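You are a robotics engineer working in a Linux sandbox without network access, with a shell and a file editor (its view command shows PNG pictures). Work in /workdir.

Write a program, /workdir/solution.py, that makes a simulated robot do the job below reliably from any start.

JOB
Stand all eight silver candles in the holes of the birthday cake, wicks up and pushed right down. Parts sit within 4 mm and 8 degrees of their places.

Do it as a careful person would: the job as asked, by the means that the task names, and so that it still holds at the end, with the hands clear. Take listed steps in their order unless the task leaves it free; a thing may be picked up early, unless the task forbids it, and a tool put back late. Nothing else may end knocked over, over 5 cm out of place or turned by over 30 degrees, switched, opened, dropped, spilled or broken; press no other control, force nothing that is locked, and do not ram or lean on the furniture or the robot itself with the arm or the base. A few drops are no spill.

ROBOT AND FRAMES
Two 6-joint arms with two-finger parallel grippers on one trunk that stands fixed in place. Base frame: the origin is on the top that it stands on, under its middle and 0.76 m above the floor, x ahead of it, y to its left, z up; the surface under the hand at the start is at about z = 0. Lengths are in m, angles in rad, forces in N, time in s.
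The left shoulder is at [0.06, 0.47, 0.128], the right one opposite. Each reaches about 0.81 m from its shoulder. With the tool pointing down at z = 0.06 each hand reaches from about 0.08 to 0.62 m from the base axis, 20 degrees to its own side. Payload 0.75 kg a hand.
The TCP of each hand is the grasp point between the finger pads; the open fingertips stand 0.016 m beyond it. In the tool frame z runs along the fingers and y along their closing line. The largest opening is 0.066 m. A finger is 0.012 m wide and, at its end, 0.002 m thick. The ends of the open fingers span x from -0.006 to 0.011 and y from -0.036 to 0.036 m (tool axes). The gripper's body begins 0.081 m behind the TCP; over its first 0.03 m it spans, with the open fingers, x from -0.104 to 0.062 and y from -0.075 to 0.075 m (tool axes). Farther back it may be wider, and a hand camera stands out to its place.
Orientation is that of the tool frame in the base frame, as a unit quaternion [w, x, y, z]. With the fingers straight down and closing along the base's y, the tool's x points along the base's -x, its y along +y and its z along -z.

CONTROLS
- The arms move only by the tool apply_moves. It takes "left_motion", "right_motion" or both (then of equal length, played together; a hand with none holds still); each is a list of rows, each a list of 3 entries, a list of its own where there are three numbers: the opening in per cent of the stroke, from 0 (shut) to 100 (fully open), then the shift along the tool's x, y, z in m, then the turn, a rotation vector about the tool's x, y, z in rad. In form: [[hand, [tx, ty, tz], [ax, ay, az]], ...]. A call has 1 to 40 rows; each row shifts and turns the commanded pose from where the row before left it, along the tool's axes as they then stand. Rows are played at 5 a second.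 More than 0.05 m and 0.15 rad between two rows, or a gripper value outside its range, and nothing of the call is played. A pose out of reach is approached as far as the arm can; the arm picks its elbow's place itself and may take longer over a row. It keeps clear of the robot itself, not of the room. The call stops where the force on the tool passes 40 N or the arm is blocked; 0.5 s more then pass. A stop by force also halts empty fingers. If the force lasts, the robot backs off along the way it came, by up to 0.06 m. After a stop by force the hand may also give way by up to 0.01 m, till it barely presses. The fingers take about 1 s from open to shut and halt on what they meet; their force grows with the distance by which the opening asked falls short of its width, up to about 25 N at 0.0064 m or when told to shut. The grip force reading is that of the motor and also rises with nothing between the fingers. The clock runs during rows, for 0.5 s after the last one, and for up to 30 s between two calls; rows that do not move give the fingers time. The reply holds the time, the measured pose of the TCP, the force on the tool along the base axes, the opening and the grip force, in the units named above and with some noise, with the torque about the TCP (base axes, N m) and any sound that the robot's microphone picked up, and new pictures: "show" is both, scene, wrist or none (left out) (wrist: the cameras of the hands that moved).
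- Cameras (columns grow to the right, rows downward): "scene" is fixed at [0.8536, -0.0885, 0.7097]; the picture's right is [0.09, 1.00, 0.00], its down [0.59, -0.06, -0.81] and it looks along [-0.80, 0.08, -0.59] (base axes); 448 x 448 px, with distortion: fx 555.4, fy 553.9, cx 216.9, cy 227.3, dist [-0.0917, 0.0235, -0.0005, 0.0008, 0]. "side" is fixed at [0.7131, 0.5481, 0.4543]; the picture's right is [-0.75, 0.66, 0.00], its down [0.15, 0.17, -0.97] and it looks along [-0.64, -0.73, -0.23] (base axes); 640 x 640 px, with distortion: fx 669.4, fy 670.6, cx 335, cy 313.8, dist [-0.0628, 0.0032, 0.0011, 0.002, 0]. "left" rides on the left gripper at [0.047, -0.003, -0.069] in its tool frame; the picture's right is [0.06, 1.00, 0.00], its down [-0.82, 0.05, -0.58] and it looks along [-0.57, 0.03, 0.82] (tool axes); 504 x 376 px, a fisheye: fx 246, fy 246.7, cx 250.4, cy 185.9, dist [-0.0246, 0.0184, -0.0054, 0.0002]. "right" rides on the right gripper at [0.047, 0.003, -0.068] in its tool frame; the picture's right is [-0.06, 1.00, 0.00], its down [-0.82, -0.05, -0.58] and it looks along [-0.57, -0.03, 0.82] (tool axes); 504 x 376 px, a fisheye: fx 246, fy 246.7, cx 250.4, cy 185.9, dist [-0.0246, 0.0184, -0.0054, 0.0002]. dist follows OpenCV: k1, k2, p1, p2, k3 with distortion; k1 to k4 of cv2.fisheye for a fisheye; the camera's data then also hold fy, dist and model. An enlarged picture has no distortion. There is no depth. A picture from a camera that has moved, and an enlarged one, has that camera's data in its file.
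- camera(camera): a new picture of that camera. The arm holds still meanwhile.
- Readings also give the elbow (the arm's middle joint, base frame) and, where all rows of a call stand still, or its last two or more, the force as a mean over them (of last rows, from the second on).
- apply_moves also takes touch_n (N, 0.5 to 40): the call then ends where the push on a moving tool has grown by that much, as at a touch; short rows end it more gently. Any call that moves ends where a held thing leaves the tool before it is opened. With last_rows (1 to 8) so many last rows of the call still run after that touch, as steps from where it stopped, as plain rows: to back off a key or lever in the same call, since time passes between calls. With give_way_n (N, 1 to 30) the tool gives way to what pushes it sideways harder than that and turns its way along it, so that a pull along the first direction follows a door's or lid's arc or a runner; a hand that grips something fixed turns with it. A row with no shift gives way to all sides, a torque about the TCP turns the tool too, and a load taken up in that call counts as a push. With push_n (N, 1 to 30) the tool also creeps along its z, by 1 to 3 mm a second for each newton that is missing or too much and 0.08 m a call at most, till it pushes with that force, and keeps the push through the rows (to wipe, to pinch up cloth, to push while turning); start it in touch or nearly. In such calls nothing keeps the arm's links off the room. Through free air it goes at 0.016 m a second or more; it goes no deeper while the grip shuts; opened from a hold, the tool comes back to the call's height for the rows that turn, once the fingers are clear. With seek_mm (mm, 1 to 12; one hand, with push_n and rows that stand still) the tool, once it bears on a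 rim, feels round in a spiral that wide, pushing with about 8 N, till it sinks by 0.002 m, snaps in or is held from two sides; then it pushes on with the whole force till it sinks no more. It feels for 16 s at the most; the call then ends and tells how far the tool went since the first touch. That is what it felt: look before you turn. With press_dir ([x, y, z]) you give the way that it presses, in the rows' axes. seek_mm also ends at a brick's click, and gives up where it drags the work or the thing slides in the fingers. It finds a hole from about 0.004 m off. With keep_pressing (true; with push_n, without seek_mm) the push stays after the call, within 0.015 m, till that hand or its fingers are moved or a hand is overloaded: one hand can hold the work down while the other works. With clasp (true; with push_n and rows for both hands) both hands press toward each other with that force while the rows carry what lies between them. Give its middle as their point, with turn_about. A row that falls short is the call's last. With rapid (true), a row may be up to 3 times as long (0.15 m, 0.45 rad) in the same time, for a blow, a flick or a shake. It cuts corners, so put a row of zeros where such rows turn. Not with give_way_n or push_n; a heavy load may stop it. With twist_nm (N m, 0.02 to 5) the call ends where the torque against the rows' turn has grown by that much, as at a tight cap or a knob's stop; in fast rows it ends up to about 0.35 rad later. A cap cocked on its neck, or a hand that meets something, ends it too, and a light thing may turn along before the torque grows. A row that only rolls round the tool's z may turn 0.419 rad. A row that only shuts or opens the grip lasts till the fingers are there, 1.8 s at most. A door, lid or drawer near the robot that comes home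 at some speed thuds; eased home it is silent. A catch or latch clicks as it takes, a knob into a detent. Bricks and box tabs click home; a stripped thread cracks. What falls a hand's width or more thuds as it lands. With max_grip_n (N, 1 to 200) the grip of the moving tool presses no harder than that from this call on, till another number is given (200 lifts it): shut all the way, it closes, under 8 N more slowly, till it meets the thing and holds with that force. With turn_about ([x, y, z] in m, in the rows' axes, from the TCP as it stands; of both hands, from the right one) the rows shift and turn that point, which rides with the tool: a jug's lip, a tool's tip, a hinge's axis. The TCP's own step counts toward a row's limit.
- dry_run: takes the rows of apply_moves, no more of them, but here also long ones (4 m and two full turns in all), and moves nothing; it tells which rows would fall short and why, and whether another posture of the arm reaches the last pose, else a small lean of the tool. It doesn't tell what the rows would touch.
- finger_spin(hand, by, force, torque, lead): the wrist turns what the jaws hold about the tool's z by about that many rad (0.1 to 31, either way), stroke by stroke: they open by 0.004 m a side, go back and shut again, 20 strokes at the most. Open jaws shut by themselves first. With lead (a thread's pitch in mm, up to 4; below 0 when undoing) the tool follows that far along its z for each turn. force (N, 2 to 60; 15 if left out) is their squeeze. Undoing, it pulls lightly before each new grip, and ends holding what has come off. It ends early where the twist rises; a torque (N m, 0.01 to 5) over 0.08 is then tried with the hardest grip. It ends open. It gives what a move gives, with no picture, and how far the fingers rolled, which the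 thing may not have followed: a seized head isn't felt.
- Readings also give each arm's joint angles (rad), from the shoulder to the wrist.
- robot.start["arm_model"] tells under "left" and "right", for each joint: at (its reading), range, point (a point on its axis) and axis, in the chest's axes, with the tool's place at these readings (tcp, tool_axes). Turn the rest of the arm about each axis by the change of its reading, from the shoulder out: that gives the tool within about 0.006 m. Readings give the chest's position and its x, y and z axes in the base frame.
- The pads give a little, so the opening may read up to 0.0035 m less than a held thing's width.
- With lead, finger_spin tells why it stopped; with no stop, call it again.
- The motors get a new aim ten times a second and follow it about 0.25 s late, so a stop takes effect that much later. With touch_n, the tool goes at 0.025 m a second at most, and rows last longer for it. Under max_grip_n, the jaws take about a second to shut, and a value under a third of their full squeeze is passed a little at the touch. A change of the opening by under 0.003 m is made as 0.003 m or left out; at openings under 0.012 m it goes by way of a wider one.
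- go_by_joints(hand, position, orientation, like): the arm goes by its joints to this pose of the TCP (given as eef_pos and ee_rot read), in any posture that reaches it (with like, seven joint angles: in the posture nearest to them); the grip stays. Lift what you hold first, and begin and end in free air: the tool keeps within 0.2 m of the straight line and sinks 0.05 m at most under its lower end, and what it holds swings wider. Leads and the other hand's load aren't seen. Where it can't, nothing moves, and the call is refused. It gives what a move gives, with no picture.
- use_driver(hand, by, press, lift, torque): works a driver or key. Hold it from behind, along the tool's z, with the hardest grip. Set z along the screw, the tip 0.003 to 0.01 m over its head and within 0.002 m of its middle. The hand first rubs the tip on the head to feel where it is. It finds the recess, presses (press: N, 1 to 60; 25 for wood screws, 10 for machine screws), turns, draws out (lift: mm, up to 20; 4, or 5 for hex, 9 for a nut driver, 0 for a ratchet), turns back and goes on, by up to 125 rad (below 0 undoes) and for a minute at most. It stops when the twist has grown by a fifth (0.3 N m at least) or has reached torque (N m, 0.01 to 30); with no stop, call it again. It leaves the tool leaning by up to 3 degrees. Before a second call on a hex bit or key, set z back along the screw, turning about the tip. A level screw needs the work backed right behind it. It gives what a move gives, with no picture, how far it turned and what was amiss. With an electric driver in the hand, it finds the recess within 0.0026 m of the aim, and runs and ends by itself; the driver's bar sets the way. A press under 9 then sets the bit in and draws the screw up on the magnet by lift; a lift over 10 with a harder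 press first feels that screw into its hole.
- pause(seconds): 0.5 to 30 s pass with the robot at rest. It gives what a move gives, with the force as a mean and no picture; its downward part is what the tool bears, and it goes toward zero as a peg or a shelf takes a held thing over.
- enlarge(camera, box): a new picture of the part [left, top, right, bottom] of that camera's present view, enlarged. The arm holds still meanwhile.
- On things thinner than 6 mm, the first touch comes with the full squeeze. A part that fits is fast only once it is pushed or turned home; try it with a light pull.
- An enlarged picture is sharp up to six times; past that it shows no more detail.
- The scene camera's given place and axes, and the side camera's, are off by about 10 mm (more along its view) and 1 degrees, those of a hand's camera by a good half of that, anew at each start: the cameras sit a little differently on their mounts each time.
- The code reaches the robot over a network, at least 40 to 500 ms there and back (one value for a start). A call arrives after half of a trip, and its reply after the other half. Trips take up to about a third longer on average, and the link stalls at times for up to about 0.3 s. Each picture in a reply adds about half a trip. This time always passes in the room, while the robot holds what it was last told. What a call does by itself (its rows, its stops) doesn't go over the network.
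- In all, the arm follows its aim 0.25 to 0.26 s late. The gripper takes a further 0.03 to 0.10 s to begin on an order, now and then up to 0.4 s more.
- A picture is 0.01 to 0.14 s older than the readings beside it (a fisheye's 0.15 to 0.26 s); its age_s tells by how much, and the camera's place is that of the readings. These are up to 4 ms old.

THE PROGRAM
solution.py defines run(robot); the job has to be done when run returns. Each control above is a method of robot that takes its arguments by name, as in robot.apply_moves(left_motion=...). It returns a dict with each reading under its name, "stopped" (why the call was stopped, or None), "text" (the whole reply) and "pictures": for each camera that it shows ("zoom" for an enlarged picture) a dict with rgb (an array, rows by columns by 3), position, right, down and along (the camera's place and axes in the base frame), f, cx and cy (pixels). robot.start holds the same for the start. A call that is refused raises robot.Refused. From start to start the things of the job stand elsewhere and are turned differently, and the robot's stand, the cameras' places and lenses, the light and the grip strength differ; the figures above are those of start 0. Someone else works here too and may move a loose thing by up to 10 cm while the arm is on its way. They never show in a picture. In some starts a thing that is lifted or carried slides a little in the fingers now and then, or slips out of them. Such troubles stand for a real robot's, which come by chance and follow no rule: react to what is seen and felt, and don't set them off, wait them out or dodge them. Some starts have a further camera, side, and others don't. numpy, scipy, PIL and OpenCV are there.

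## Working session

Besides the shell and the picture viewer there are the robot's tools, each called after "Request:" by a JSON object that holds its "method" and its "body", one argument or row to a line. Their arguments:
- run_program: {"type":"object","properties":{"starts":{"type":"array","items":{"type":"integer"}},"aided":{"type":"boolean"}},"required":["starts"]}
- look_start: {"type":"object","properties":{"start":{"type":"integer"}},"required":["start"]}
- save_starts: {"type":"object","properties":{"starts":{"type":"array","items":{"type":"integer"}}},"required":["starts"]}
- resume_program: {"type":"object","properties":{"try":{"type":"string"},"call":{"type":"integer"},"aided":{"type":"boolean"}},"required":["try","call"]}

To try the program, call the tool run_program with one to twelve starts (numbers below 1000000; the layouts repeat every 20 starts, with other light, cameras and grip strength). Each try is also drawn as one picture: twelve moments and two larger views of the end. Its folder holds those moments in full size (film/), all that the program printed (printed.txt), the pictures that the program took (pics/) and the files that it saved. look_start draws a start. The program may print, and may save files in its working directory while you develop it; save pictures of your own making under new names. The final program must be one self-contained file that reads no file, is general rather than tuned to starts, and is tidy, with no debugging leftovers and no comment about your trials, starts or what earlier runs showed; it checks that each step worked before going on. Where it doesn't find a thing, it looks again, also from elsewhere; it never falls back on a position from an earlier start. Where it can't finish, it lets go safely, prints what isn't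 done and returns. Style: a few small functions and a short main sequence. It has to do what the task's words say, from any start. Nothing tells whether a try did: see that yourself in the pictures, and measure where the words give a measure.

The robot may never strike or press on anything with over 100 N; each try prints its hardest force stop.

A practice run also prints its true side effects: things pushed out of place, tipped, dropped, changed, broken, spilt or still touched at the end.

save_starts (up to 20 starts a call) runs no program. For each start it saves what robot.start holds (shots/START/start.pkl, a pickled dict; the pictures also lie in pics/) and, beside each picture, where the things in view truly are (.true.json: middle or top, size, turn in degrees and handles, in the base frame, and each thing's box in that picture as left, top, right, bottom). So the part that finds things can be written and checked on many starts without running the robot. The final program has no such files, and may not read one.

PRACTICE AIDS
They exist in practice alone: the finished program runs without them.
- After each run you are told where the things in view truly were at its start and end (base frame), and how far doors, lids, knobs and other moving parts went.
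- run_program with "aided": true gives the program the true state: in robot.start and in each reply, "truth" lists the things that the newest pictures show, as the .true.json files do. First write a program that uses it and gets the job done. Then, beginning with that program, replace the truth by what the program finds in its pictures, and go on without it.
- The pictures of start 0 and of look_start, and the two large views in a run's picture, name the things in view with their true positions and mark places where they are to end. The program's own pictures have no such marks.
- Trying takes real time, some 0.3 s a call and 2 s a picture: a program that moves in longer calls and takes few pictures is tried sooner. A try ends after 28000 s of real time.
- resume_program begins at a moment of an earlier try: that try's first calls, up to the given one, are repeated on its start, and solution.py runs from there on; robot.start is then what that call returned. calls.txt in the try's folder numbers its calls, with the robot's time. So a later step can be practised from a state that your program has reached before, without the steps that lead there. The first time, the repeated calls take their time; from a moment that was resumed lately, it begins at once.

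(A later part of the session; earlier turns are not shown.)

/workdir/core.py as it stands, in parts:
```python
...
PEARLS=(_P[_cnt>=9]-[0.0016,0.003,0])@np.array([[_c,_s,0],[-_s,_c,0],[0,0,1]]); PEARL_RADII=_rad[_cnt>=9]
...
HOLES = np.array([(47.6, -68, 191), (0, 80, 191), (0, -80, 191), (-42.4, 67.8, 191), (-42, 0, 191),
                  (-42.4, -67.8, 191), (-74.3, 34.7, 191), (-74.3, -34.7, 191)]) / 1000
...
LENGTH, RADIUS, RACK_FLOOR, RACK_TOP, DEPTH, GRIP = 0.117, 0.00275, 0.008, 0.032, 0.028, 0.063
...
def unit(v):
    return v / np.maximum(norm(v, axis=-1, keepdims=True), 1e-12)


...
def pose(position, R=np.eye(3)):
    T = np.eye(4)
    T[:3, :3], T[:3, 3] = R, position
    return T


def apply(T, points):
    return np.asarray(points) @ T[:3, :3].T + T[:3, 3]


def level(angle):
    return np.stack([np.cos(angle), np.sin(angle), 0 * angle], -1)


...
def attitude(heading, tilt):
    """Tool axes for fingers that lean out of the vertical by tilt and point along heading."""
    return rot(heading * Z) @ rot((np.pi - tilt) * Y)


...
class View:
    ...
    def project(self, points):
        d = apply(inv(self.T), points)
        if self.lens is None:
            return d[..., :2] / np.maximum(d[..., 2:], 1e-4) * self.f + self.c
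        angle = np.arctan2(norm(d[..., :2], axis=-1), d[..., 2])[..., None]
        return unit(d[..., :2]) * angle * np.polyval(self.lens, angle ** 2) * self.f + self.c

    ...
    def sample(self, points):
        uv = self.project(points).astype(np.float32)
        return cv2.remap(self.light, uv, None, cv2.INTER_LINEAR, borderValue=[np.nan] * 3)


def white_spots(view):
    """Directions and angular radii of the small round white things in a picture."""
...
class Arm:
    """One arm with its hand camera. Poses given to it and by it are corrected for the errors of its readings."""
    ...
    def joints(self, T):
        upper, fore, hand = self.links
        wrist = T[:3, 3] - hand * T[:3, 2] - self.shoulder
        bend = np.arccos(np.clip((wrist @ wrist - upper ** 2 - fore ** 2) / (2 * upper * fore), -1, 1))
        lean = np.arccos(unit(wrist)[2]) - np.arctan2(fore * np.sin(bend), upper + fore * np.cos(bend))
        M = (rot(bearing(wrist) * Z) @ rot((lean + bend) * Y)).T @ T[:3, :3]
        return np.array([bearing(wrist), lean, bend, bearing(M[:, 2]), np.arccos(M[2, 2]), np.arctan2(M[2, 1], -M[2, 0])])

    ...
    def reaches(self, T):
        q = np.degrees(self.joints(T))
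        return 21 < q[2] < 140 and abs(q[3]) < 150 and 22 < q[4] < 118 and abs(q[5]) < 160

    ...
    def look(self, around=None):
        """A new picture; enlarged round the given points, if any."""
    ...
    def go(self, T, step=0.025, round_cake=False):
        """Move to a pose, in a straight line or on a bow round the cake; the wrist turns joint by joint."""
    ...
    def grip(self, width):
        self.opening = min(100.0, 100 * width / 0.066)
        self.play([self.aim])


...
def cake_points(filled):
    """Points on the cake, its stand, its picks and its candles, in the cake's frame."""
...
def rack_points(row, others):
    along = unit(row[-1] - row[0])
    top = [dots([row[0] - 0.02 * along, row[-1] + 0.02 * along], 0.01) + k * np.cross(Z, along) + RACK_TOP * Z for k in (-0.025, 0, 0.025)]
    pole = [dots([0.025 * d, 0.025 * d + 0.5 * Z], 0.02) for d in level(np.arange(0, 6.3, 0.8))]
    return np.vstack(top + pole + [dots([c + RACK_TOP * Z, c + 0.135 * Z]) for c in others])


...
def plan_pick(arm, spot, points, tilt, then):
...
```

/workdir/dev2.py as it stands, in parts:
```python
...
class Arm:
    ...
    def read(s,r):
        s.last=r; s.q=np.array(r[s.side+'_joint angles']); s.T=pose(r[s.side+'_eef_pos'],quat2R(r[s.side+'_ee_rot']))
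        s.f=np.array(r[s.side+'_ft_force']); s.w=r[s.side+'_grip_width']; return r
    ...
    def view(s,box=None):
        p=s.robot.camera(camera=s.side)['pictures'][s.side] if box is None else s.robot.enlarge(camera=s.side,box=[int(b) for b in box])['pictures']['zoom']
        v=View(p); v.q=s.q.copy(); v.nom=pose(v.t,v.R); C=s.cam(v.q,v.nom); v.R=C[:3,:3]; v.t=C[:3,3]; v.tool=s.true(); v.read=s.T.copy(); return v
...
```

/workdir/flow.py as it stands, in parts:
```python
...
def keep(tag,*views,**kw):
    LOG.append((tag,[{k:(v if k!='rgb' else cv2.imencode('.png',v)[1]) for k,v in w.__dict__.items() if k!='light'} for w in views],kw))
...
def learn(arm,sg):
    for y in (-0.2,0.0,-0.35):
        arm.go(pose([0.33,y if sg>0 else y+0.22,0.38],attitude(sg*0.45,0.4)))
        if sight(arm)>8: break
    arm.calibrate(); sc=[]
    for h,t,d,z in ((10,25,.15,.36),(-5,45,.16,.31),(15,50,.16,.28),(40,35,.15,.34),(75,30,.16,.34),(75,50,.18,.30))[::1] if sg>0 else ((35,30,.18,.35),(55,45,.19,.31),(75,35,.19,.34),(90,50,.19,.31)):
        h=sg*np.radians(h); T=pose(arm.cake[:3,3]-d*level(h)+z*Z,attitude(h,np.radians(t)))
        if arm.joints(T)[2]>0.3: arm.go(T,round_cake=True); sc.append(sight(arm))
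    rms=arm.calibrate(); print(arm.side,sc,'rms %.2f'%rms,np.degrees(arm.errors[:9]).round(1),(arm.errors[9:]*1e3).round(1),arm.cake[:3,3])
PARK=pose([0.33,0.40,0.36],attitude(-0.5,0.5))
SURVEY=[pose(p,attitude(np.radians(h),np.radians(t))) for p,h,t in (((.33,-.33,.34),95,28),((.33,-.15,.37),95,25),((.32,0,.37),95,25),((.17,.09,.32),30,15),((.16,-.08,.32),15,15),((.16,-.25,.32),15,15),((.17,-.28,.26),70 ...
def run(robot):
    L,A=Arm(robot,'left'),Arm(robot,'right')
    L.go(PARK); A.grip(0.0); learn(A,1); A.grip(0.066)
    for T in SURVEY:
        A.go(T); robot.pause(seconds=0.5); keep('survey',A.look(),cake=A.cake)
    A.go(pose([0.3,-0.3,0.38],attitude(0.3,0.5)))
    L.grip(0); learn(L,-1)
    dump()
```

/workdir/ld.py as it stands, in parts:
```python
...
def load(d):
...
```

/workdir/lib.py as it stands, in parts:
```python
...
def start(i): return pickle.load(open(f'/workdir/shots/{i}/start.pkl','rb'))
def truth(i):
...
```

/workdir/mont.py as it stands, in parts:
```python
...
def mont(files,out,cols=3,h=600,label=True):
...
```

View /workdir/viz/a.png

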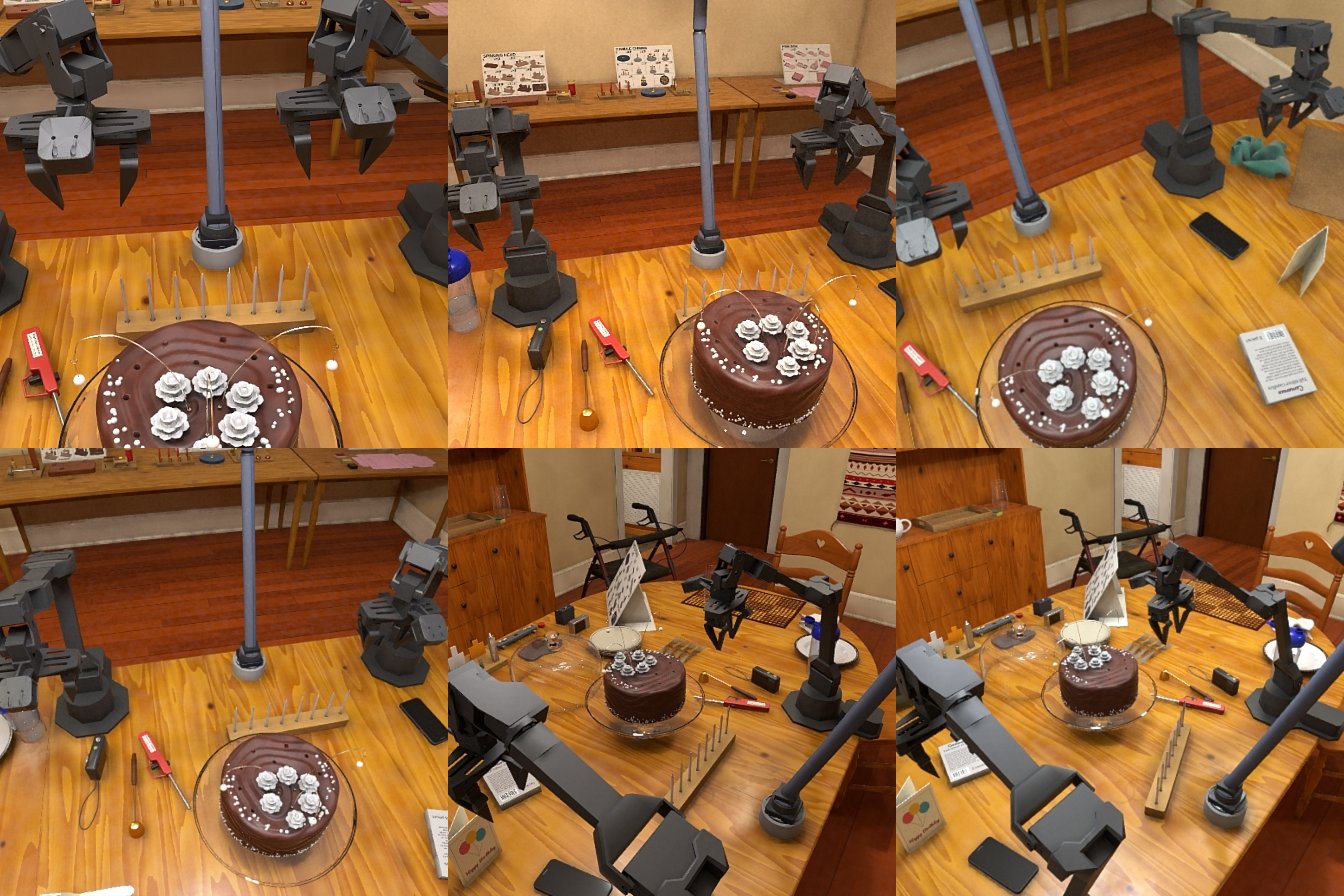

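```bash
cd /workdir && cat > t1.py <<'E'
from core import *; import lib
np.set_printoptions(precision=1,suppress=True,linewidth=200)
class Rb: pass
r=Rb(); r.start=lib.start(0); A=Arm(r,'right'); L=Arm(r,'left')
print(A.shoulder,A.links,r.start['arm_model']['right']['range'])
for st in range(20):
    T=lib.truth(st); row=np.array(sorted([t['centre'] for t in T if 'silver' in t['name']],key=lambda c:c[1]))
    s=lib.start(st); r.start=s; B=Arm(r,'right')
    print(st,len(row),row[0]*1e3 if len(row) else None,row[-1]*1e3 if len(row) else None,B.shoulder*1e3,np.array(s['right_eef_pos'])*1e3,np.array(s['left_eef_pos'])*1e3)
for p,h,t in (((.33,-.33,.34),95,28),((.33,-.15,.37),95,25),((.30,-.03,.34),95,35),((.17,.06,.28),60,30),((.16,-.08,.32),15,15),((.16,-.25,.32),15,15),((.17,-.28,.26),70,35),((.33,-.08,.38),26,23)):
    T=pose(p,attitude(np.radians(h),np.radians(t))); print(p,np.degrees(A.joints(T)),A.reaches(T))
E
python3 t1.py
```

```text
[ 0.1 -0.5  0.1] [0.3 0.3 0.2] [[-3.05433, 3.05433], [-1.81514, 1.22173], [0.0, 0.0], [0.03491, 3.10669], [-3.05433, 3.05433], [-1.8326, 2.19911], [-3.05433, 3.05433]]
0 8 [ 198. -170.   72.] [203. 124.  72.] [  59.8 -469.9  127.9] [ 305.1 -178.5  350.5] [263.2 118.4 350.1]
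1 8 [ 246. -178.   72.] [179. 108.  72.] [  59.8 -470.   128. ] [ 261.9 -121.5  349.7] [300.9 469.5 344.5]
2 8 [ 251. -175.   72.] [201. 115.  72.] [  59.6 -469.9  128. ] [ 264.4 -115.8  349.8] [268.8 107.1 349.8]
3 8 [ 240. -135.   72.] [235. 159.  72.] [  59.8 -469.9  128. ] [ 300.8 -469.9  325.5] [260.3 126.2 350. ]
4 8 [ 202. -199.   72.] [246.  92.  72.] [  59.8 -470.1  127.9] [ 283.6 -211.8  350.6] [301.  469.9 345.3]
5 8 [ 235. -196.   72.] [137.  81.  72.] [  59.9 -470.   127.9] [ 302.7 -182.   350.2] [300.7 469.8 325.2]
6 8 [ 242. -138.   72.] [219. 155.  72.] [  59.9 -470.   128. ] [ 300.7 -469.7  324.8] [260.  125.9 350. ]
7 8 [ 188. -190.   72.] [240. 100.  72.] [  60. -470.  128.] [ 261.5 -122.2  349.8] [300.9 470.7 344.3]
8 8 [ 181. -153.   72.] [251. 133.  72.] [  59.9 -470.   128. ] [ 300.6 -469.8  325.5] [269.1 106.5 350. ]
9 8 [ 151. -226.   72.] [216.  60.  72.] [  59.9 -469.8  128.1] [ 268.6 -230.2  351.6] [300.9 470.  325. ]
10 8 [ 211. -133.   72.] [236. 160.  72.] [  60.1 -470.1  128. ] [ 300.7 -470.3  325.3] [266.1 113.  350.1]
11 8 [ 221. -176.   72.] [220. 118.  72.] [  59.7 -470.   127.8] [ 262.3 -120.6  350.4] [269.  105.5 349.1]
12 8 [237. -99.  72.] [236. 195.  72.] [  60.1 -470.   128. ] [ 301.2 -470.3  325. ] [304.2 181.5 350.1]
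13 8 [ 215. -199.   72.] [222.  95.  72.] [  59.8 -470.   128. ] [ 281.3 -214.   350.6] [301.  470.1 325. ]
14 8 [ 151. -180.   72.] [253.  96.  72.] [  60.  -470.1  127.9] [ 262.5 -118.3  350.2] [301.  470.2 343.2]
15 8 [ 236. -180.   72.] [229. 114.  72.] [  59.8 -470.   127.8] [ 250.4 -143.5  350. ] [300.7 470.2 344.4]
16 8 [ 199. -108.   72.] [204. 186.  72.] [  60.2 -469.9  128. ] [ 300.9 -470.1  325.1] [256.2 134.4 350.7]
17 8 [ 203. -115.   72.] [215. 179.  72.] [  60.  -470.   128.1] [ 300.6 -469.6  325.2] [257.3 132.8 350.1]
18 8 [ 235. -166.   72.] [126. 107.  72.] [  59.8 -469.8  128. ] [ 266.  -112.3  349.9] [301.  470.4 346.4]
19 8 [ 148. -137.   72.] [251. 138.  72.] [  60.1 -470.   128.1] [ 263.1 -117.3  350.1] [300.8 470.5 343.2]
(0.33, -0.33, 0.34) [  9.5  -1.2  75.2  28.6 102.  -78.5] True
(0.33, -0.15, 0.37) [ 40.4  18.1  45.7  20.5 100.4 -48.1] True
(0.3, -0.03, 0.34) [ 52.5  24.5  46.5  23.   82.3 -40.2] True
(0.17, 0.06, 0.28) [ 82.3  30.2  48.2 -11.4  73.9  22.7] True
(0.16, -0.08, 0.32) [ 82.4  18.1  53.6 -14.1 102.1  63.7] True
(0.16, -0.25, 0.32) [ 76.3 -14.   86.9 -13.3  99.5  58.2] True
(0.17, -0.28, 0.26) [ 49.2 -37.6 117.3  12.7  67.5 -22.2] True
(0.33, -0.08, 0.38) [ 60.6  33.5  19.4 -13.5 107.4  28.4] False
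```

```bash
cd /workdir && python3 - <<'E'
s=open('flow.py').read()
s=s.replace("for y in (-0.2,0.0,-0.35):\n        arm.go(pose([0.33,y if sg>0 else y+0.22,0.38],attitude(sg*0.45,0.4)))","for y in (-0.2,-0.11,-0.3):\n        arm.go(pose([0.33,y if sg>0 else y+0.22+0.11*(y==-0.3),0.38 if sg>0 else 0.36],attitude(sg*0.45,0.4 if sg>0 else 0.55)))")
s=s.replace("((.32,0,.37),95,25),((.17,.09,.32),30,15)","((.30,-.03,.34),95,35),((.17,.06,.28),60,30)")
s=s.replace("""    A.go(pose([0.3,-0.3,0.38],attitude(0.3,0.5)))
""","""    T=robot.start['truth']; print(len(T))
    import lib
    row=ROW(robot)
    if row is not None:
      A.grip(0.025)
      for i in (0,3,7):
        pts=np.vstack([apply(A.cake,cake_points([])),rack_points(row,np.delete(row,i,0))])
        _,room,h=plan_pick(A,row[i],pts,0.96,pose([0.3,-0.1,0.3],attitude(0.3,0.96)))
        print(i,room,np.degrees(h))
        if room<0.005: continue
        R,at=attitude(h,0.96),row[i]+(RACK_FLOOR+GRIP)*Z-0.04*level(h)
        A.go(pose(at+0.16*Z,R)); robot.pause(seconds=0.5); keep('pick',A.look(),i=i,k=0)
        A.go(pose(at+0.08*Z,R)); robot.pause(seconds=0.5); keep('pick',A.look(),i=i,k=1)
        A.go(pose(at,R)); robot.pause(seconds=0.5); keep('pick',A.look(),i=i,k=2)
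        A.go(pose(at+0.16*Z,R))
    keep('row',row=row)
    A.go(pose([0.3,-0.3,0.38],attitude(0.3,0.5)))
""")
s=s.replace("def run(robot):","""SEEN={}
def ROW(robot):
    import lib,os,re
    st=int(re.search(r'start(\\d+)',os.getcwd()).group(1))%20
    return np.array(sorted([t['centre'] for t in lib.truth(st) if 'silver' in t['name']],key=lambda c:c[1]))*[1,1,0]
def run(robot):""")
open('flow.py','w').write(s)
E
cat >> t1.py <<'E'
print('--')
for y in (0.02,0.11,0.03):
    T=pose([0.33,y,0.36],attitude(-0.45,0.55)); print(np.degrees(L.joints(T)),L.reaches(T))
for y in (-0.2,-0.11,-0.3):
    T=pose([0.33,y,0.38],attitude(0.45,0.4)); print(np.degrees(A.joints(T)),A.reaches(T))
E
python3 t1.py | tail -7; ls runs/012_start0; cat runs/012_start0/printed.txt | head -20
```

```text
--
[-66.5  38.   19.4  20.1  97.2 -33.7] False
[-60.8  15.2  53.8  17.5  84.5 -32.6] True
[-66.   34.2  25.9  19.8  94.5 -34.2] True
[49.7  7.6 56.1 -9.1 95.1 21.4] True
[ 58.5  24.7  33.5 -12.4 101.9  28. ] True
[34.2 -5.2 69.2 -3.3 93.3  7.6] True
calls.txt
film
film.png
log.pkl
pics
printed.txt
solution.py
right [np.float64(10.0), np.float64(10.9), np.float64(9.3), np.float64(12.3), np.float64(13.6), np.float64(12.0)] rms 0.66 [-0.   0.2  0.1  0.7  0.4 -0.1 -0.5  0.3  0.2] [0.5384 0.2084 4.8623] [ 0.4691 -0.0676  0.0001]
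left [np.float64(15.3), np.float64(12.1), np.float64(12.5), np.float64(15.7)] rms 0.84 [-0.   0.7 -0.3  1.1  2.   1.  -0.2  0.2  0.2] [-2.3771 -0.3908  5.2918] [ 0.4725 -0.0667  0.    ]
8
STOPPED stopped in row 12 (right hand): the force on the tool passed its limit at 51 N (the readings are from after the stop); the commanded pose is now the measured one
STOPPED stopped in row 10 (right hand): the force on the tool passed its limit at 47 N (the readings are from after the stop); the commanded pose is now the measured one
STOPPED stopped in row 7 (right hand): the force on the tool passed its limit at 51 N (the readings are from after the stop); the commanded pose is now the measured one
STOPPED stopped in row 6 (right hand): the force on the tool passed its limit at 53 N (the readings are from after the stop); the commanded pose is now the measured one
STOPPED stopped in row 6 (right hand): the force on the tool passed its limit at 50 N (the readings are from after the stop); the commanded pose is now the measured one
width 0.0
1 h 16 room 16 pnp [ 5.7 16.6 17.2] d [4.5 1.4 0.1] incam [ -3.69 -67.51  81.75] [ 3.2 57.1 -3.1] [0.49 0.35]
2 h 16 room 16 pnp [ 7.8 12.8 15.1] d [-1.4  0.1 -0. ] incam [ -3.36 -64.16  75.96] [ 1.4 57.3 -1.2] [0.45 0.4 ]
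3 h 16 room 16 pnp [10.8 11.4 14.2] d [12.9  4.9  0.1] incam [ -2.43 -63.56  91.26] [ 2.5 57.2 -2.5] [0.47 0.28]
4 h 16 room 16 pnp [16.6 13.8 12.9] d [ 9.8  4.2 -0. ] incam [ -3.26 -65.63  87.69] [ 3.  57.2 -0.4] [0.45 0.33]
5 h 16 room 16 pnp [11.8 12.3 11.4] d [11.2  4.2  0. ] incam [ -2.96 -63.69  89.1 ] [ 2.8 57.2 -0.7] [0.48 0.4 ]
6 h 16 room 16 pnp [14.9 14.7 11.3] d [-12.1  -2.3  -0. ] incam [ -3.64 -62.3   64.86] [ 2.7 57.2 -1. ] [0.51 0.3 ]
7 h 16 room 16 pnp [14.5 12.4 11.6] d [4.8 2.  0. ] incam [ -2.86 -61.76  82.83] [ 2.8 57.2  0.1] [0.45 0.31]
```

```bash
cd /workdir && python3 - <<'E'
s=open('flow.py').read()
s=s.replace("for y in (-0.2,-0.11,-0.3):\n        arm.go(pose([0.33,y if sg>0 else y+0.22+0.11*(y==-0.3),0.38 if sg>0 else 0.36],","for y in ((-0.2,-0.11,-0.3) if sg>0 else (0.06,0.15)):\n        arm.go(pose([0.33,y,0.38 if sg>0 else 0.36],")
s=s.replace("    T=robot.start['truth']; print(len(T))\n    import lib\n","")
open('flow.py','w').write(s)
E
cat flow.py | sed -n 14,50p
```

```text
    return round(float(score),1)
def learn(arm,sg):
    for y in ((-0.2,-0.11,-0.3) if sg>0 else (0.06,0.15)):
        arm.go(pose([0.33,y,0.38 if sg>0 else 0.36],attitude(sg*0.45,0.4 if sg>0 else 0.55)))
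        if sight(arm)>8: break
    arm.calibrate(); sc=[]
    for h,t,d,z in ((10,25,.15,.36),(-5,45,.16,.31),(15,50,.16,.28),(40,35,.15,.34),(75,30,.16,.34),(75,50,.18,.30))[::1] if sg>0 else ((35,30,.18,.35),(55,45,.19,.31),(75,35,.19,.34),(90,50,.19,.31)):
        h=sg*np.radians(h); T=pose(arm.cake[:3,3]-d*level(h)+z*Z,attitude(h,np.radians(t)))
        if arm.joints(T)[2]>0.3: arm.go(T,round_cake=True); sc.append(sight(arm))
    rms=arm.calibrate(); print(arm.side,sc,'rms %.2f'%rms,np.degrees(arm.errors[:9]).round(1),(arm.errors[9:]*1e3).round(1),arm.cake[:3,3])
PARK=pose([0.33,0.40,0.36],attitude(-0.5,0.5))
SURVEY=[pose(p,attitude(np.radians(h),np.radians(t))) for p,h,t in (((.33,-.33,.34),95,28),((.33,-.15,.37),95,25),((.30,-.03,.34),95,35),((.17,.06,.28),60,30),((.16,-.08,.32),15,15),((.16,-.25,.32),15,15),((.17,-.28,.26),70,35))]
SEEN={}
def ROW(robot):
    import lib,os,re
    st=int(re.search(r'start(\d+)',os.getcwd()).group(1))%20
    return np.array(sorted([t['centre'] for t in lib.truth(st) if 'silver' in t['name']],key=lambda c:c[1]))*[1,1,0]
def run(robot):
    L,A=Arm(robot,'left'),Arm(robot,'right')
    L.go(PARK); A.grip(0.0); learn(A,1); A.grip(0.066)
    for T in SURVEY:
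        A.go(T); robot.pause(seconds=0.5); keep('survey',A.look(),cake=A.cake)
    row=ROW(robot)
    if row is not None:
      A.grip(0.025)
      for i in (0,3,7):
        pts=np.vstack([apply(A.cake,cake_points([])),rack_points(row,np.delete(row,i,0))])
        _,room,h=plan_pick(A,row[i],pts,0.96,pose([0.3,-0.1,0.3],attitude(0.3,0.96)))
        print(i,room,np.degrees(h))
        if room<0.005: continue
        R,at=attitude(h,0.96),row[i]+(RACK_FLOOR+GRIP)*Z-0.04*level(h)
        A.go(pose(at+0.16*Z,R)); robot.pause(seconds=0.5); keep('pick',A.look(),i=i,k=0)
        A.go(pose(at+0.08*Z,R)); robot.pause(seconds=0.5); keep('pick',A.look(),i=i,k=1)
        A.go(pose(at,R)); robot.pause(seconds=0.5); keep('pick',A.look(),i=i,k=2)
        A.go(pose(at+0.16*Z,R))
    keep('row',row=row)
    A.go(pose([0.3,-0.3,0.38],attitude(0.3,0.5)))
```

Request:
{"method": "run_program", "body": {
  "starts": [20,25,32],
  "aided": true
}}

```text
start 20: the program ran to its end; ended at 164 s after 95 calls; force stops 0; side effects: none; picture: runs/013_start20/film.png
truly, at the start (base frame, m): silver birthday candle middle [0.203, 0.124, 0.072], turned 179.0 degrees; silver birthday candle middle [0.202, 0.082, 0.072], turned 179.0 degrees; silver birthday candle middle [0.202, 0.04, 0.072], turned 179.0 degrees; silver birthday candle middle [0.201, -0.002, 0.072], turned 179.0 degrees; silver birthday candle middle [0.2, -0.044, 0.072], turned 179.0 degrees; silver birthday candle middle [0.199, -0.086, 0.072], turned 179.0 degrees; silver birthday candle middle [0.199, -0.128, 0.072], turned 179.0 degrees; silver birthday candle middle [0.198, -0.17, 0.072], turned 179.0 degrees; pearl cake pick middle [0.496, -0.138, 0.242], turned -90.0 degrees; pearl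 cake pick middle [0.496, 0.01, 0.237], turned 90.0 degrees; chocolate birthday cake middle [0.47, -0.07, 0.157], turned 0.0 degrees; pearl cake pick middle [0.561, -0.066, 0.252], turned 0.0 degrees; greeting card middle [0.501, 0.52, 0.074], turned -85.0 degrees; black mobile phone middle [0.29, 0.44, 0.005], turned -80.0 degrees; phone side button middle [0.324, 0.408, 0.005], slid to -0.0 (shut 0.0, open 0.001); glass cake stand middle [0.47, -0.07, 0.053], turned 180.0 degrees
truly, at the end (base frame, m): silver birthday candle middle [0.203, 0.124, 0.072], turned 179.0 degrees; silver birthday candle middle [0.202, 0.082, 0.072], turned 179.0 degrees; silver birthday candle middle [0.202, 0.04, 0.072], turned 179.0 degrees; silver birthday candle middle [0.201, -0.002, 0.072], turned 179.0 degrees; silver birthday candle middle [0.2, -0.044, 0.072], turned 179.0 degrees; silver birthday candle middle [0.199, -0.086, 0.072], turned 179.0 degrees; silver birthday candle middle [0.199, -0.128, 0.072], turned 179.0 degrees; silver birthday candle middle [0.198, -0.17, 0.072], turned 179.0 degrees; pearl cake pick middle [0.496, 0.01, 0.237], turned 90.0 degrees; pearl cake pick middle [0.561, -0.066, 0.252], turned 0.0 degrees; chocolate birthday cake middle [0.47, -0.07, 0.157], turned 0.0 degrees; pearl cake pick middle [0.496, -0.138, 0.242], turned -90.0 degrees; glass cake stand middle [0.47, -0.07, 0.053], turned 180.0 degrees; lighter trigger middle [0.289, -0.314, 0.011], slid to -0.0 (shut 0.0, open 0.007); lighter safety slide middle [0.285, -0.28, 0.011], slid to -0.0 (shut 0.0, open 0.008); red candle lighter middle [0.305, -0.304, 0.011], turned 20.0 degrees
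truly, parts that move: phone side button slides from 0 (shut) to 1 (open) mm: -0 at the start, -0 to -0 on the way, -0 at the end; lighter safety slide slides from 0 (shut) to 8 (open) mm: -0 at the start, -0 to -0 on the way, -0 at the end; lighter trigger slides from 0 (shut) to 7 (open) mm: -0 at the start, -0 to -0 on the way, -0 at the end; camera shutter button slides from 0 (shut) to 2 (open) mm: -0 at the start, -0 to -0 on the way, -0 at the end; camera power button slides from 0 (shut) to 2 (open) mm: -0 at the start, -0 to -0 on the way, -0 at the end; camera battery flap turns from 0 (shut) to 110 (open) degrees: 0 at the start, 0 to 0 on the way, 0 at the end; blue flip cap turns from 0 (shut) to 170 (open) degrees: 170 at the start, 170 to 170 on the way, 170 at the end
right [18.3, 14.6, 9.0, 21.7, 13.5, 16.0] rms 1.79 [ 0.   0.3  0.1  0.8  0.4 -0.1 -1.   0.1  0.1] [-6.  -2.1 -4.8] [ 0.4674 -0.0678 -0.0002]
0 0.016 14.999999999999998
3 0.006641105232933927 10.0
7 0.00398441589560317 14.999999999999998
left [11.7, 11.8, 16.0, 15.2] rms 0.86 [-0.   0.3  0.1  1.1  2.   1.1  0.2 -0.   0. ] [-0.5  3.  10.5] [ 0.4704 -0.0658  0.0001]

start 25: the program ran to its end; ended at 177 s after 96 calls; force stops 0; side effects: none; picture: runs/013_start25/film.png
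truly, at the start (base frame, m): silver birthday candle middle [0.137, 0.081, 0.072], turned -161.0 degrees; silver birthday candle middle [0.151, 0.042, 0.072], turned -161.0 degrees; silver birthday candle middle [0.165, 0.002, 0.072], turned -161.0 degrees; silver birthday candle middle [0.179, -0.037, 0.072], turned -161.0 degrees; silver birthday candle middle [0.193, -0.077, 0.072], turned -161.0 degrees; silver birthday candle middle [0.207, -0.117, 0.072], turned -161.0 degrees; silver birthday candle middle [0.221, -0.156, 0.072], turned -161.0 degrees; silver birthday candle middle [0.235, -0.196, 0.072], turned -161.0 degrees; pearl cake pick middle [0.496, -0.138, 0.242], turned -90.0 degrees; chocolate birthday cake middle [0.47, -0.07, 0.157], turned 0.0 degrees; greeting card middle [0.501, 0.52, 0.074], turned -85.0 degrees; pearl cake pick middle [0.561, -0.066, 0.252], turned 0.0 degrees; pearl cake pick middle [0.496, 0.01, 0.237], turned 90.0 degrees; black mobile phone middle [0.29, 0.44, 0.005], turned -80.0 degrees; phone side button middle [0.324, 0.408, 0.005], slid to -0.0 (shut 0.0, open 0.001); lighter safety slide middle [0.285, -0.28, 0.011], slid to -0.0 (shut 0.0, open 0.008)
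truly, at the end (base frame, m): silver birthday candle middle [0.137, 0.081, 0.072], turned -161.0 degrees; silver birthday candle middle [0.151, 0.042, 0.072], turned -161.0 degrees; silver birthday candle middle [0.165, 0.002, 0.072], turned -161.0 degrees; silver birthday candle middle [0.179, -0.037, 0.072], turned -161.0 degrees; silver birthday candle middle [0.193, -0.077, 0.072], turned -161.0 degrees; silver birthday candle middle [0.207, -0.117, 0.072], turned -161.0 degrees; silver birthday candle middle [0.221, -0.156, 0.072], turned -161.0 degrees; silver birthday candle middle [0.235, -0.196, 0.072], turned -161.0 degrees; pearl cake pick middle [0.496, 0.01, 0.237], turned 90.0 degrees; pearl cake pick middle [0.561, -0.066, 0.252], turned 0.0 degrees; chocolate birthday cake middle [0.47, -0.07, 0.157], turned 0.0 degrees; pearl cake pick middle [0.496, -0.138, 0.242], turned -90.0 degrees; glass cake stand middle [0.47, -0.07, 0.053], turned 180.0 degrees; lighter trigger middle [0.289, -0.314, 0.011], slid to -0.0 (shut 0.0, open 0.007); lighter safety slide middle [0.285, -0.28, 0.011], slid to -0.0 (shut 0.0, open 0.008); red candle lighter middle [0.305, -0.304, 0.011], turned 20.0 degrees
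truly, parts that move: phone side button slides from 0 (shut) to 1 (open) mm: -0 at the start, -0 to -0 on the way, -0 at the end; lighter safety slide slides from 0 (shut) to 8 (open) mm: -0 at the start, -0 to -0 on the way, -0 at the end; lighter trigger slides from 0 (shut) to 7 (open) mm: -0 at the start, -0 to -0 on the way, -0 at the end; camera shutter button slides from 0 (shut) to 2 (open) mm: -0 at the start, -0 to -0 on the way, -0 at the end; camera power button slides from 0 (shut) to 2 (open) mm: -0 at the start, -0 to -0 on the way, -0 at the end; camera battery flap turns from 0 (shut) to 110 (open) degrees: 0 at the start, 0 to 0 on the way, 0 at the end; blue flip cap turns from 0 (shut) to 170 (open) degrees: 170 at the start, 170 to 170 on the way, 170 at the end
right [20.6, 13.2, 7.5, 22.5, 16.8, 15.9] rms 0.94 [ 0.  -0.3  0.1  0.8 -0.9  4.9  0.6 -0.3 -0.1] [ 0.7 -0.6  3. ] [ 0.4714 -0.0669  0.0005]
0 0.016 130.0
3 0.011353421725265619 20.0
7 0.0 25.0
left [14.8, 10.2, 15.7, 17.2] rms 1.05 [ 0.   0.5 -0.2  1.4 -1.8  1.1 -0.1 -0.4 -0.2] [-1.9 -1.8  9.8] [ 0.4838 -0.067   0.0001]

start 32: the program ran to its end; ended at 182 s after 95 calls; force stops 0; side effects: none; picture: runs/013_start32/film.png
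truly, at the start (base frame, m): silver birthday candle middle [0.236, 0.195, 0.072], turned -180.0 degrees; silver birthday candle middle [0.236, 0.153, 0.072], turned -180.0 degrees; silver birthday candle middle [0.236, 0.111, 0.072], turned -180.0 degrees; silver birthday candle middle [0.236, 0.069, 0.072], turned -180.0 degrees; silver birthday candle middle [0.236, 0.027, 0.072], turned -180.0 degrees; silver birthday candle middle [0.237, -0.015, 0.072], turned -180.0 degrees; silver birthday candle middle [0.237, -0.057, 0.072], turned -180.0 degrees; silver birthday candle middle [0.237, -0.099, 0.072], turned -180.0 degrees; blue flip cap middle [0.172, -0.621, 0.197], turned to 170.0 degrees (shut 0.0, open 170.0); camera power button middle [0.242, -0.448, 0.06], slid to -0.0 (shut 0.0, open 0.002); camera shutter button middle [0.218, -0.441, 0.06], slid to -0.0 (shut 0.0, open 0.002); blue shaker lid middle [0.124, -0.629, 0.179], turned 180.0 degrees; pearl cake pick middle [0.496, 0.011, 0.237], turned 90.0 degrees; black compact camera middle [0.25, -0.45, 0.03], turned -15.0 degrees; camera battery flap middle [0.2, -0.437, 0.029], turned to 0.0 degrees (shut 0.0, open 110.0); camera wrist strap middle [0.359, -0.472, 0.002]
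truly, at the end (base frame, m): silver birthday candle middle [0.236, 0.195, 0.072], turned -180.0 degrees; silver birthday candle middle [0.236, 0.153, 0.072], turned -180.0 degrees; silver birthday candle middle [0.236, 0.111, 0.072], turned -180.0 degrees; silver birthday candle middle [0.236, 0.069, 0.072], turned -180.0 degrees; silver birthday candle middle [0.236, 0.027, 0.072], turned -180.0 degrees; silver birthday candle middle [0.237, -0.015, 0.072], turned -180.0 degrees; silver birthday candle middle [0.237, -0.057, 0.072], turned -180.0 degrees; silver birthday candle middle [0.237, -0.099, 0.072], turned -180.0 degrees; pearl cake pick middle [0.496, 0.011, 0.237], turned 90.0 degrees; pearl cake pick middle [0.561, -0.066, 0.252], turned 0.0 degrees; chocolate birthday cake middle [0.47, -0.07, 0.157], turned 0.0 degrees; pearl cake pick middle [0.496, -0.138, 0.242], turned -90.0 degrees; glass cake stand middle [0.47, -0.07, 0.053], turned -180.0 degrees; camera power button middle [0.242, -0.448, 0.06], slid to -0.0 (shut 0.0, open 0.002); lighter trigger middle [0.29, -0.313, 0.011], slid to -0.0 (shut 0.0, open 0.007); lighter safety slide middle [0.285, -0.28, 0.011], slid to -0.0 (shut 0.0, open 0.008)
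truly, parts that move: blue flip cap turns from 0 (shut) to 170 (open) degrees: 170 at the start, 170 to 170 on the way, 170 at the end; camera power button slides from 0 (shut) to 2 (open) mm: -0 at the start, -0 to -0 on the way, -0 at the end; camera shutter button slides from 0 (shut) to 2 (open) mm: -0 at the start, -0 to -0 on the way, -0 at the end; camera battery flap turns from 0 (shut) to 110 (open) degrees: 0 at the start, 0 to 0 on the way, 0 at the end; lighter safety slide slides from 0 (shut) to 8 (open) mm: -0 at the start, -0 to -0 on the way, -0 at the end; phone side button slides from 0 (shut) to 1 (open) mm: -0 at the start, -0 to -0 on the way, -0 at the end; lighter trigger slides from 0 (shut) to 7 (open) mm: -0 at the start, -0 to -0 on the way, -0 at the end
right [23.2, 13.0, 7.6, 22.4, 15.2, 13.2] rms 1.44 [-0.  -0.5 -0.   2.  -1.3  2.9  0.3  0.2  0.2] [ 4.8  0.1 -9.6] [ 0.4687 -0.0635  0.0004]
0 0.016 14.999999999999998
3 0.007083537358986099 -10.0
7 0.0 45.0
left [16.0, 14.0, 15.3, 18.8] rms 0.51 [-0.   0.3 -0.3 -1.6 -1.2  1.2  0.2 -0.2 -0.1] [-3.5  1.7 -5.6] [ 0.4722 -0.0764 -0.    ]
```

```bash
cd /workdir && cat > t2.py <<'E'
from core import *; from ld import load; from mont import mont; import sys
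L=load(sys.argv[1]); ims=[]
for tag,V,kw in L:
    if tag==sys.argv[2]: ims.append(V[-1].rgb[::-1,::-1,::-1].copy())
print(len(ims),ims[0].shape)
mont(ims,'viz/a.png',int(sys.argv[3]),int(sys.argv[4]))
E
python3 t2.py 013_start25 survey 3 376; cp viz/a.png viz/b.png;  python3 t2.py 013_start25 pick 3 376
```

```text
7 (376, 504, 3)
6 (376, 504, 3)
```

View /workdir/viz/b.png

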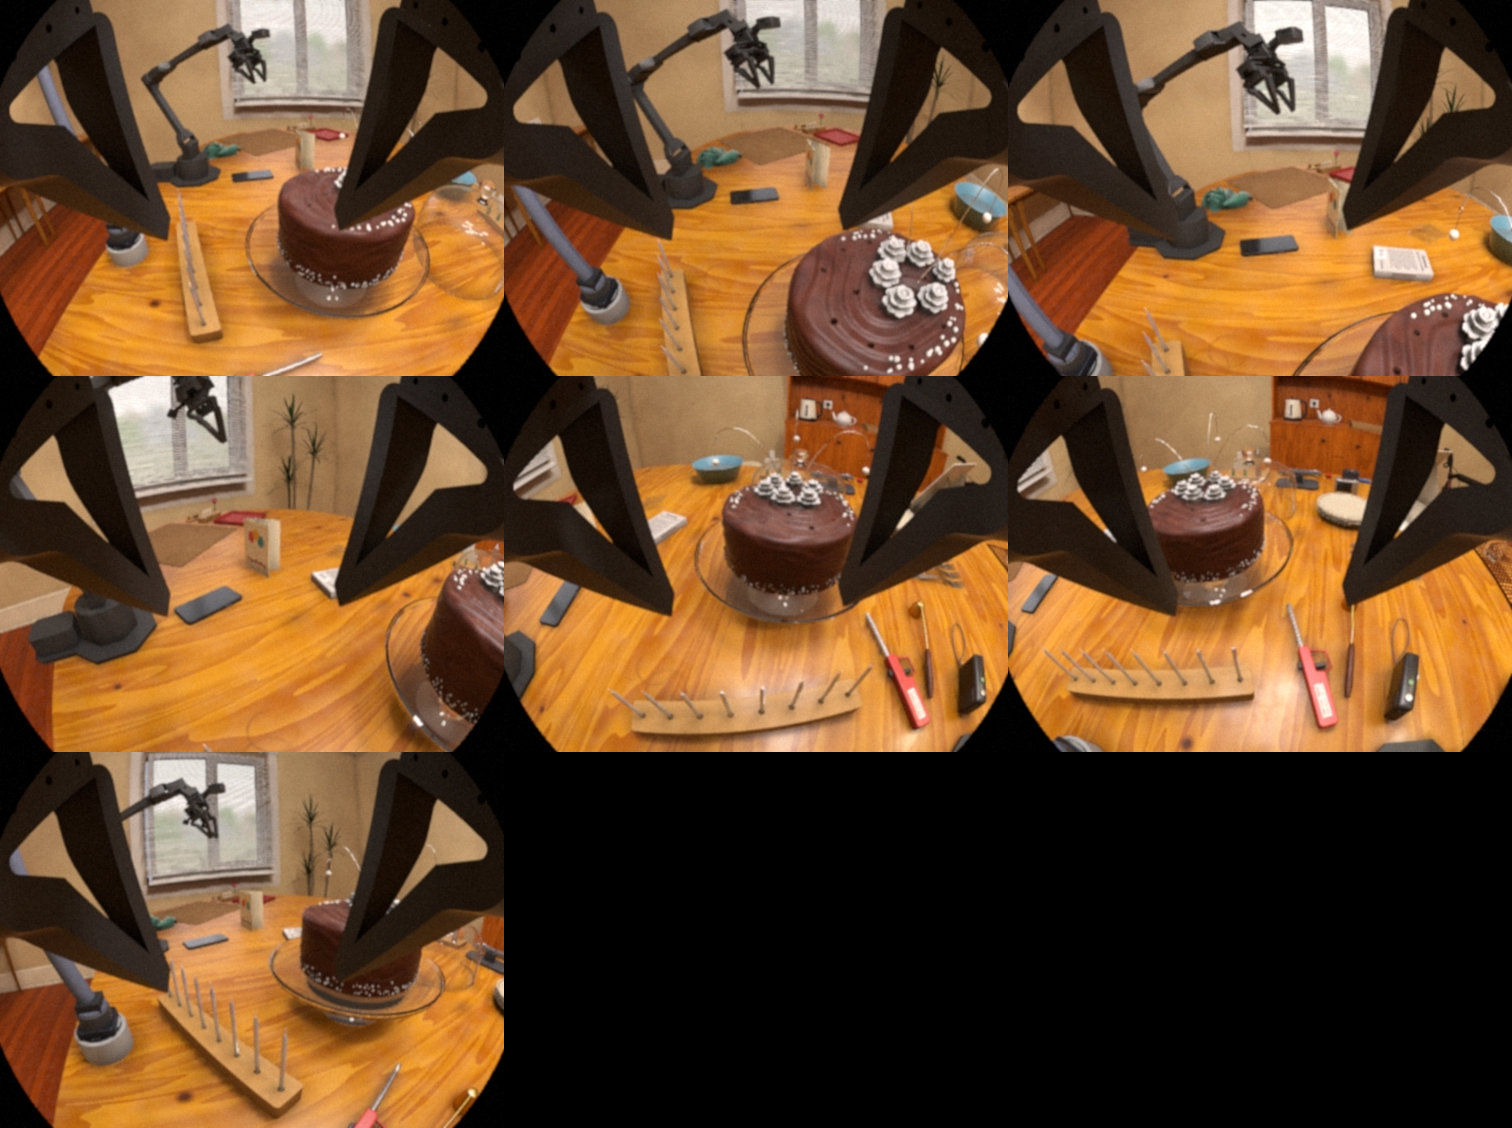

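View /workdir/viz/a.png

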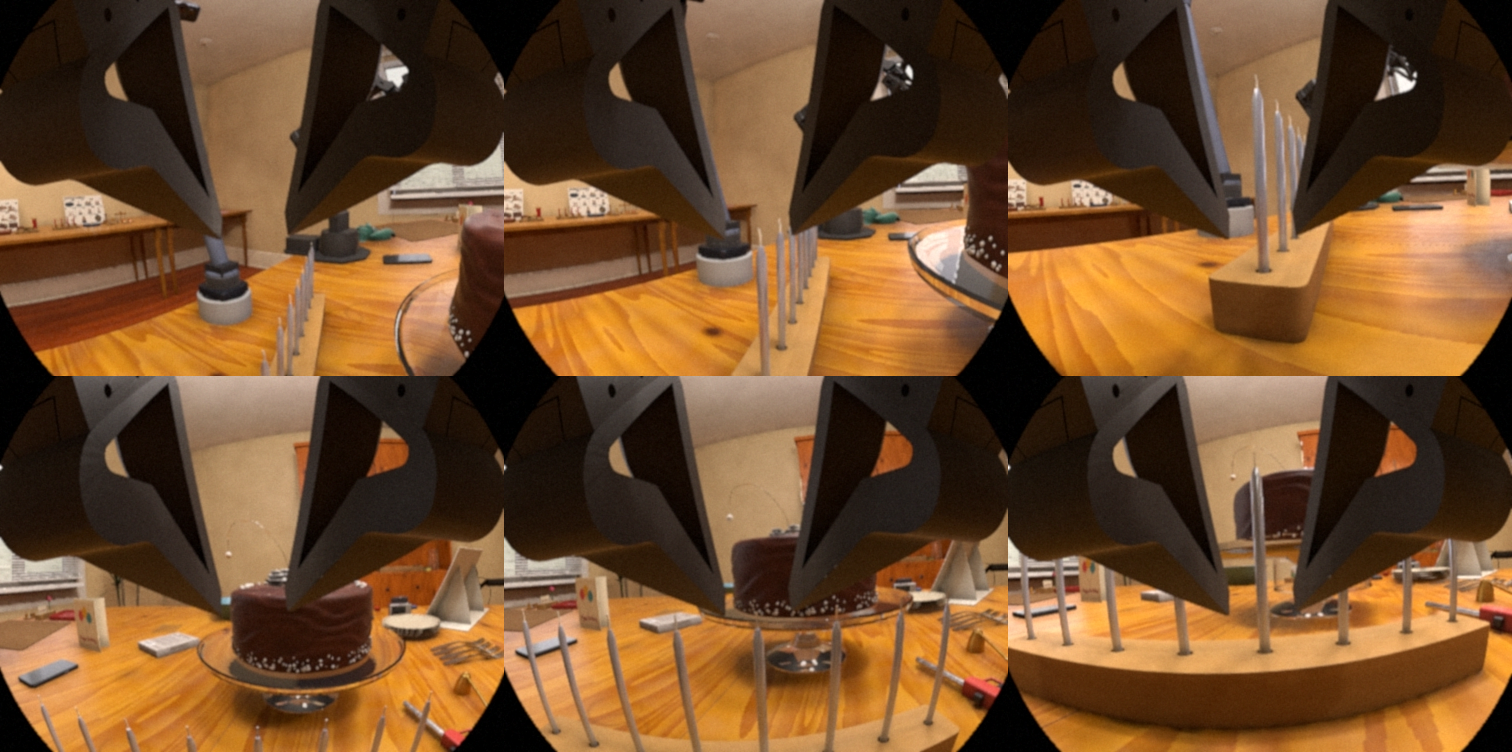

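```bash
cd /workdir && cat > t3.py <<'E'
from core import *; from ld import load; from mont import mont; import sys,time
def rods(view,spots):
    p=spots[None]+np.arange(0.036,0.12,0.005)[:,None,None]*Z
    sight=p-view.T[:3,3]; side=unit(np.cross(Z,sight))*(RADIUS+1.5*norm(sight,axis=-1,keepdims=True)/view.f[0])
    l,m,r=[(lambda c:c[...,2]/(c.sum(-1)+0.1))(view.sample(p+k*side)) for k in(-1,0,1)]
    return np.clip(np.nan_to_num(np.minimum(m-l,m-r)),-0.01,0.03).mean(0)/0.03
if __name__=='__main__':
  L=load(sys.argv[1]); ims=[]; V=[v[0] for t,v,k in L if t=='survey']; row=[k['row'] for t,v,k in L if t=='row'][0]
  g=np.mgrid[0.08:0.32:0.0015,-0.3:0.3:0.0015]; P=np.stack([g[0],g[1],0*g[0]],-1)
  t=time.time(); M=[np.array([rods(v,p) for p in P]) for v in V]; print(time.time()-t)
  M.append((M[4]+M[5]+M[6]+M[0])/3)
  for m in M:
    im=cv2.cvtColor((np.clip(m,0,1)*255).astype(np.uint8),cv2.COLOR_GRAY2BGR); im=cv2.resize(im,None,fx=2,fy=2)
    for c in row: cv2.circle(im,(int((c[1]+.3)/.00075),int((c[0]-.08)/.00075)),9,(0,0,255))
    ims.append(im)
  mont(ims,'viz/a.png',2,260)
E
python3 t3.py 013_start25
```

```text
2.912590742111206
```

View /workdir/viz/a.png

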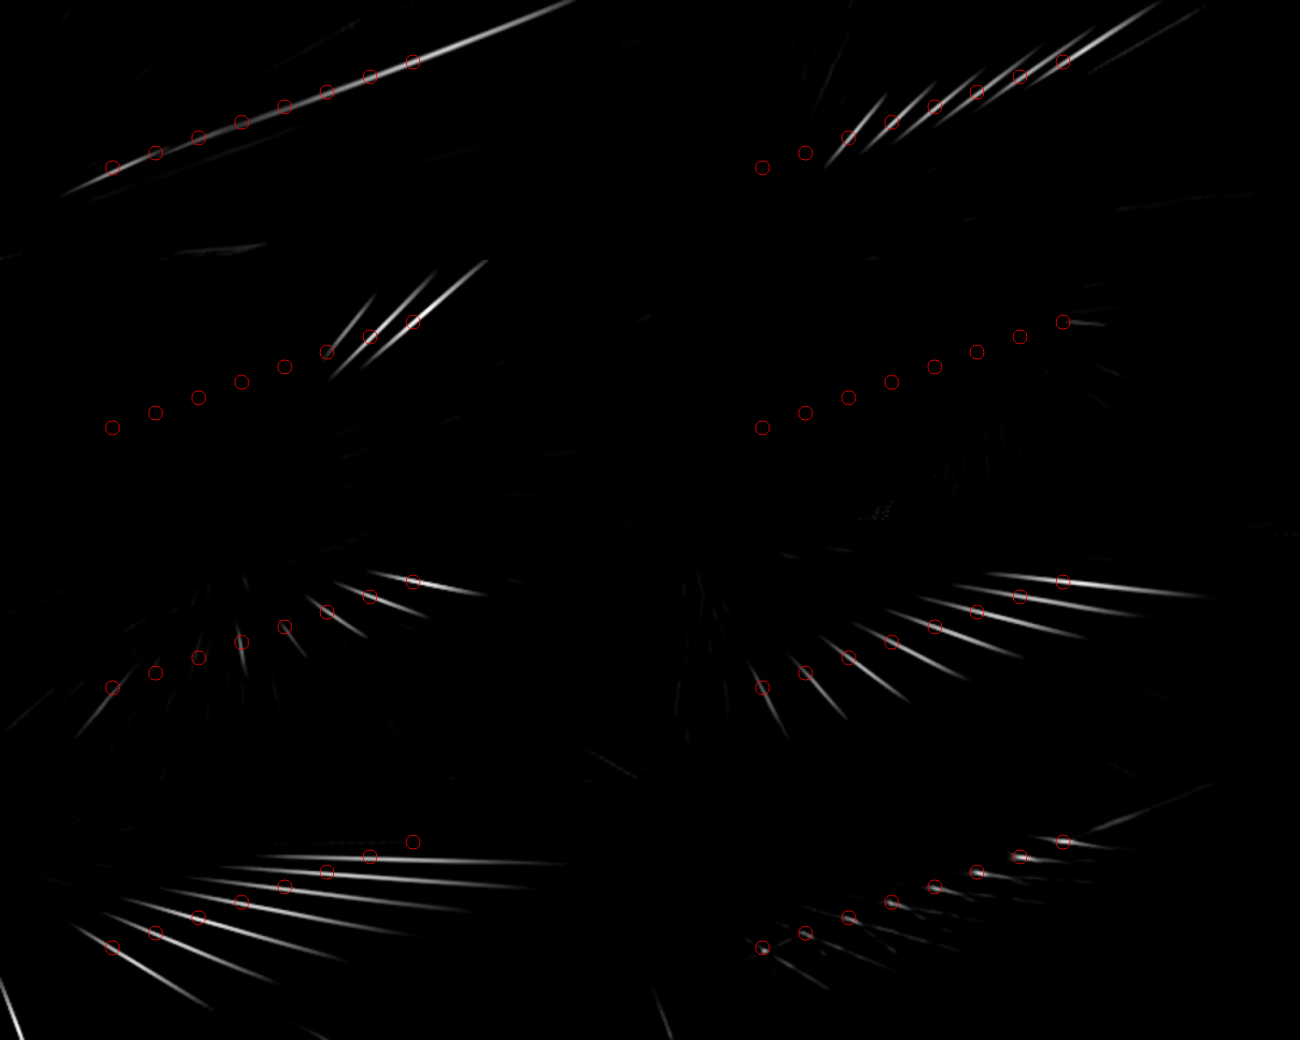

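```bash
cd /workdir && cat > t4.py <<'E'
from core import *; from ld import load; from mont import mont; import sys
L=load(sys.argv[1]); ims=[]
S=[(V[1],kw) for tag,V,kw in L if tag=='sight']
for i in map(int,sys.argv[2:]):
    v,kw=S[i]; v.T=kw['T']; im=cv2.resize(v.rgb[...,::-1].copy(),None,fx=1,fy=1); print(im.shape,v.f,kw['score'])
    rays,sz=white_spots(v)
    for p in v.project(apply(v.T,rays)): cv2.circle(im,tuple((p*16).astype(int).tolist()),16,(0,0,255),-1,cv2.LINE_AA,4)
    for p in v.project(PEARLS): cv2.circle(im,tuple((p*16).astype(int).tolist()),16*6,(0,255,0),1,cv2.LINE_AA,4)
    for h in HOLES: cv2.polylines(im,[(v.project(h+0.0038*level(np.linspace(0,6.3,30)))*16).astype(np.int32)],True,(255,255,0),1,cv2.LINE_AA,4)
    ims.append(im[::-1,::-1].copy())
mont(ims,'viz/a.png',2,ims[0].shape[0])
print(len(PEARLS),PEARLS[:,2].round(4))
E
python3 t4.py 013_start25 1 3 6 9
```

```text
(504, 504, 3) [577.1 577.1] 20.570830986936688
(504, 504, 3) [452.2 452.2] 7.4737757140096095
(504, 504, 3) [610.8 610.8] 15.94451057981546
(504, 504, 3) [582.1 582.1] 10.17130961023042
41 [0.193  0.1933 0.1929 0.1932 0.1925 0.1932 0.1927 0.1934 0.1926 0.1926
 0.1928 0.193  0.1924 0.1926 0.1926 0.1928 0.1925 0.1933 0.1933 0.1929
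 0.1931 0.1926 0.1928 0.1933 0.1924 0.1933 0.1932 0.1924 0.1926 0.1926
 0.1926 0.1928 0.1931 0.1932 0.1926 0.1929 0.1926 0.193  0.1931 0.1924
 0.1928]
```

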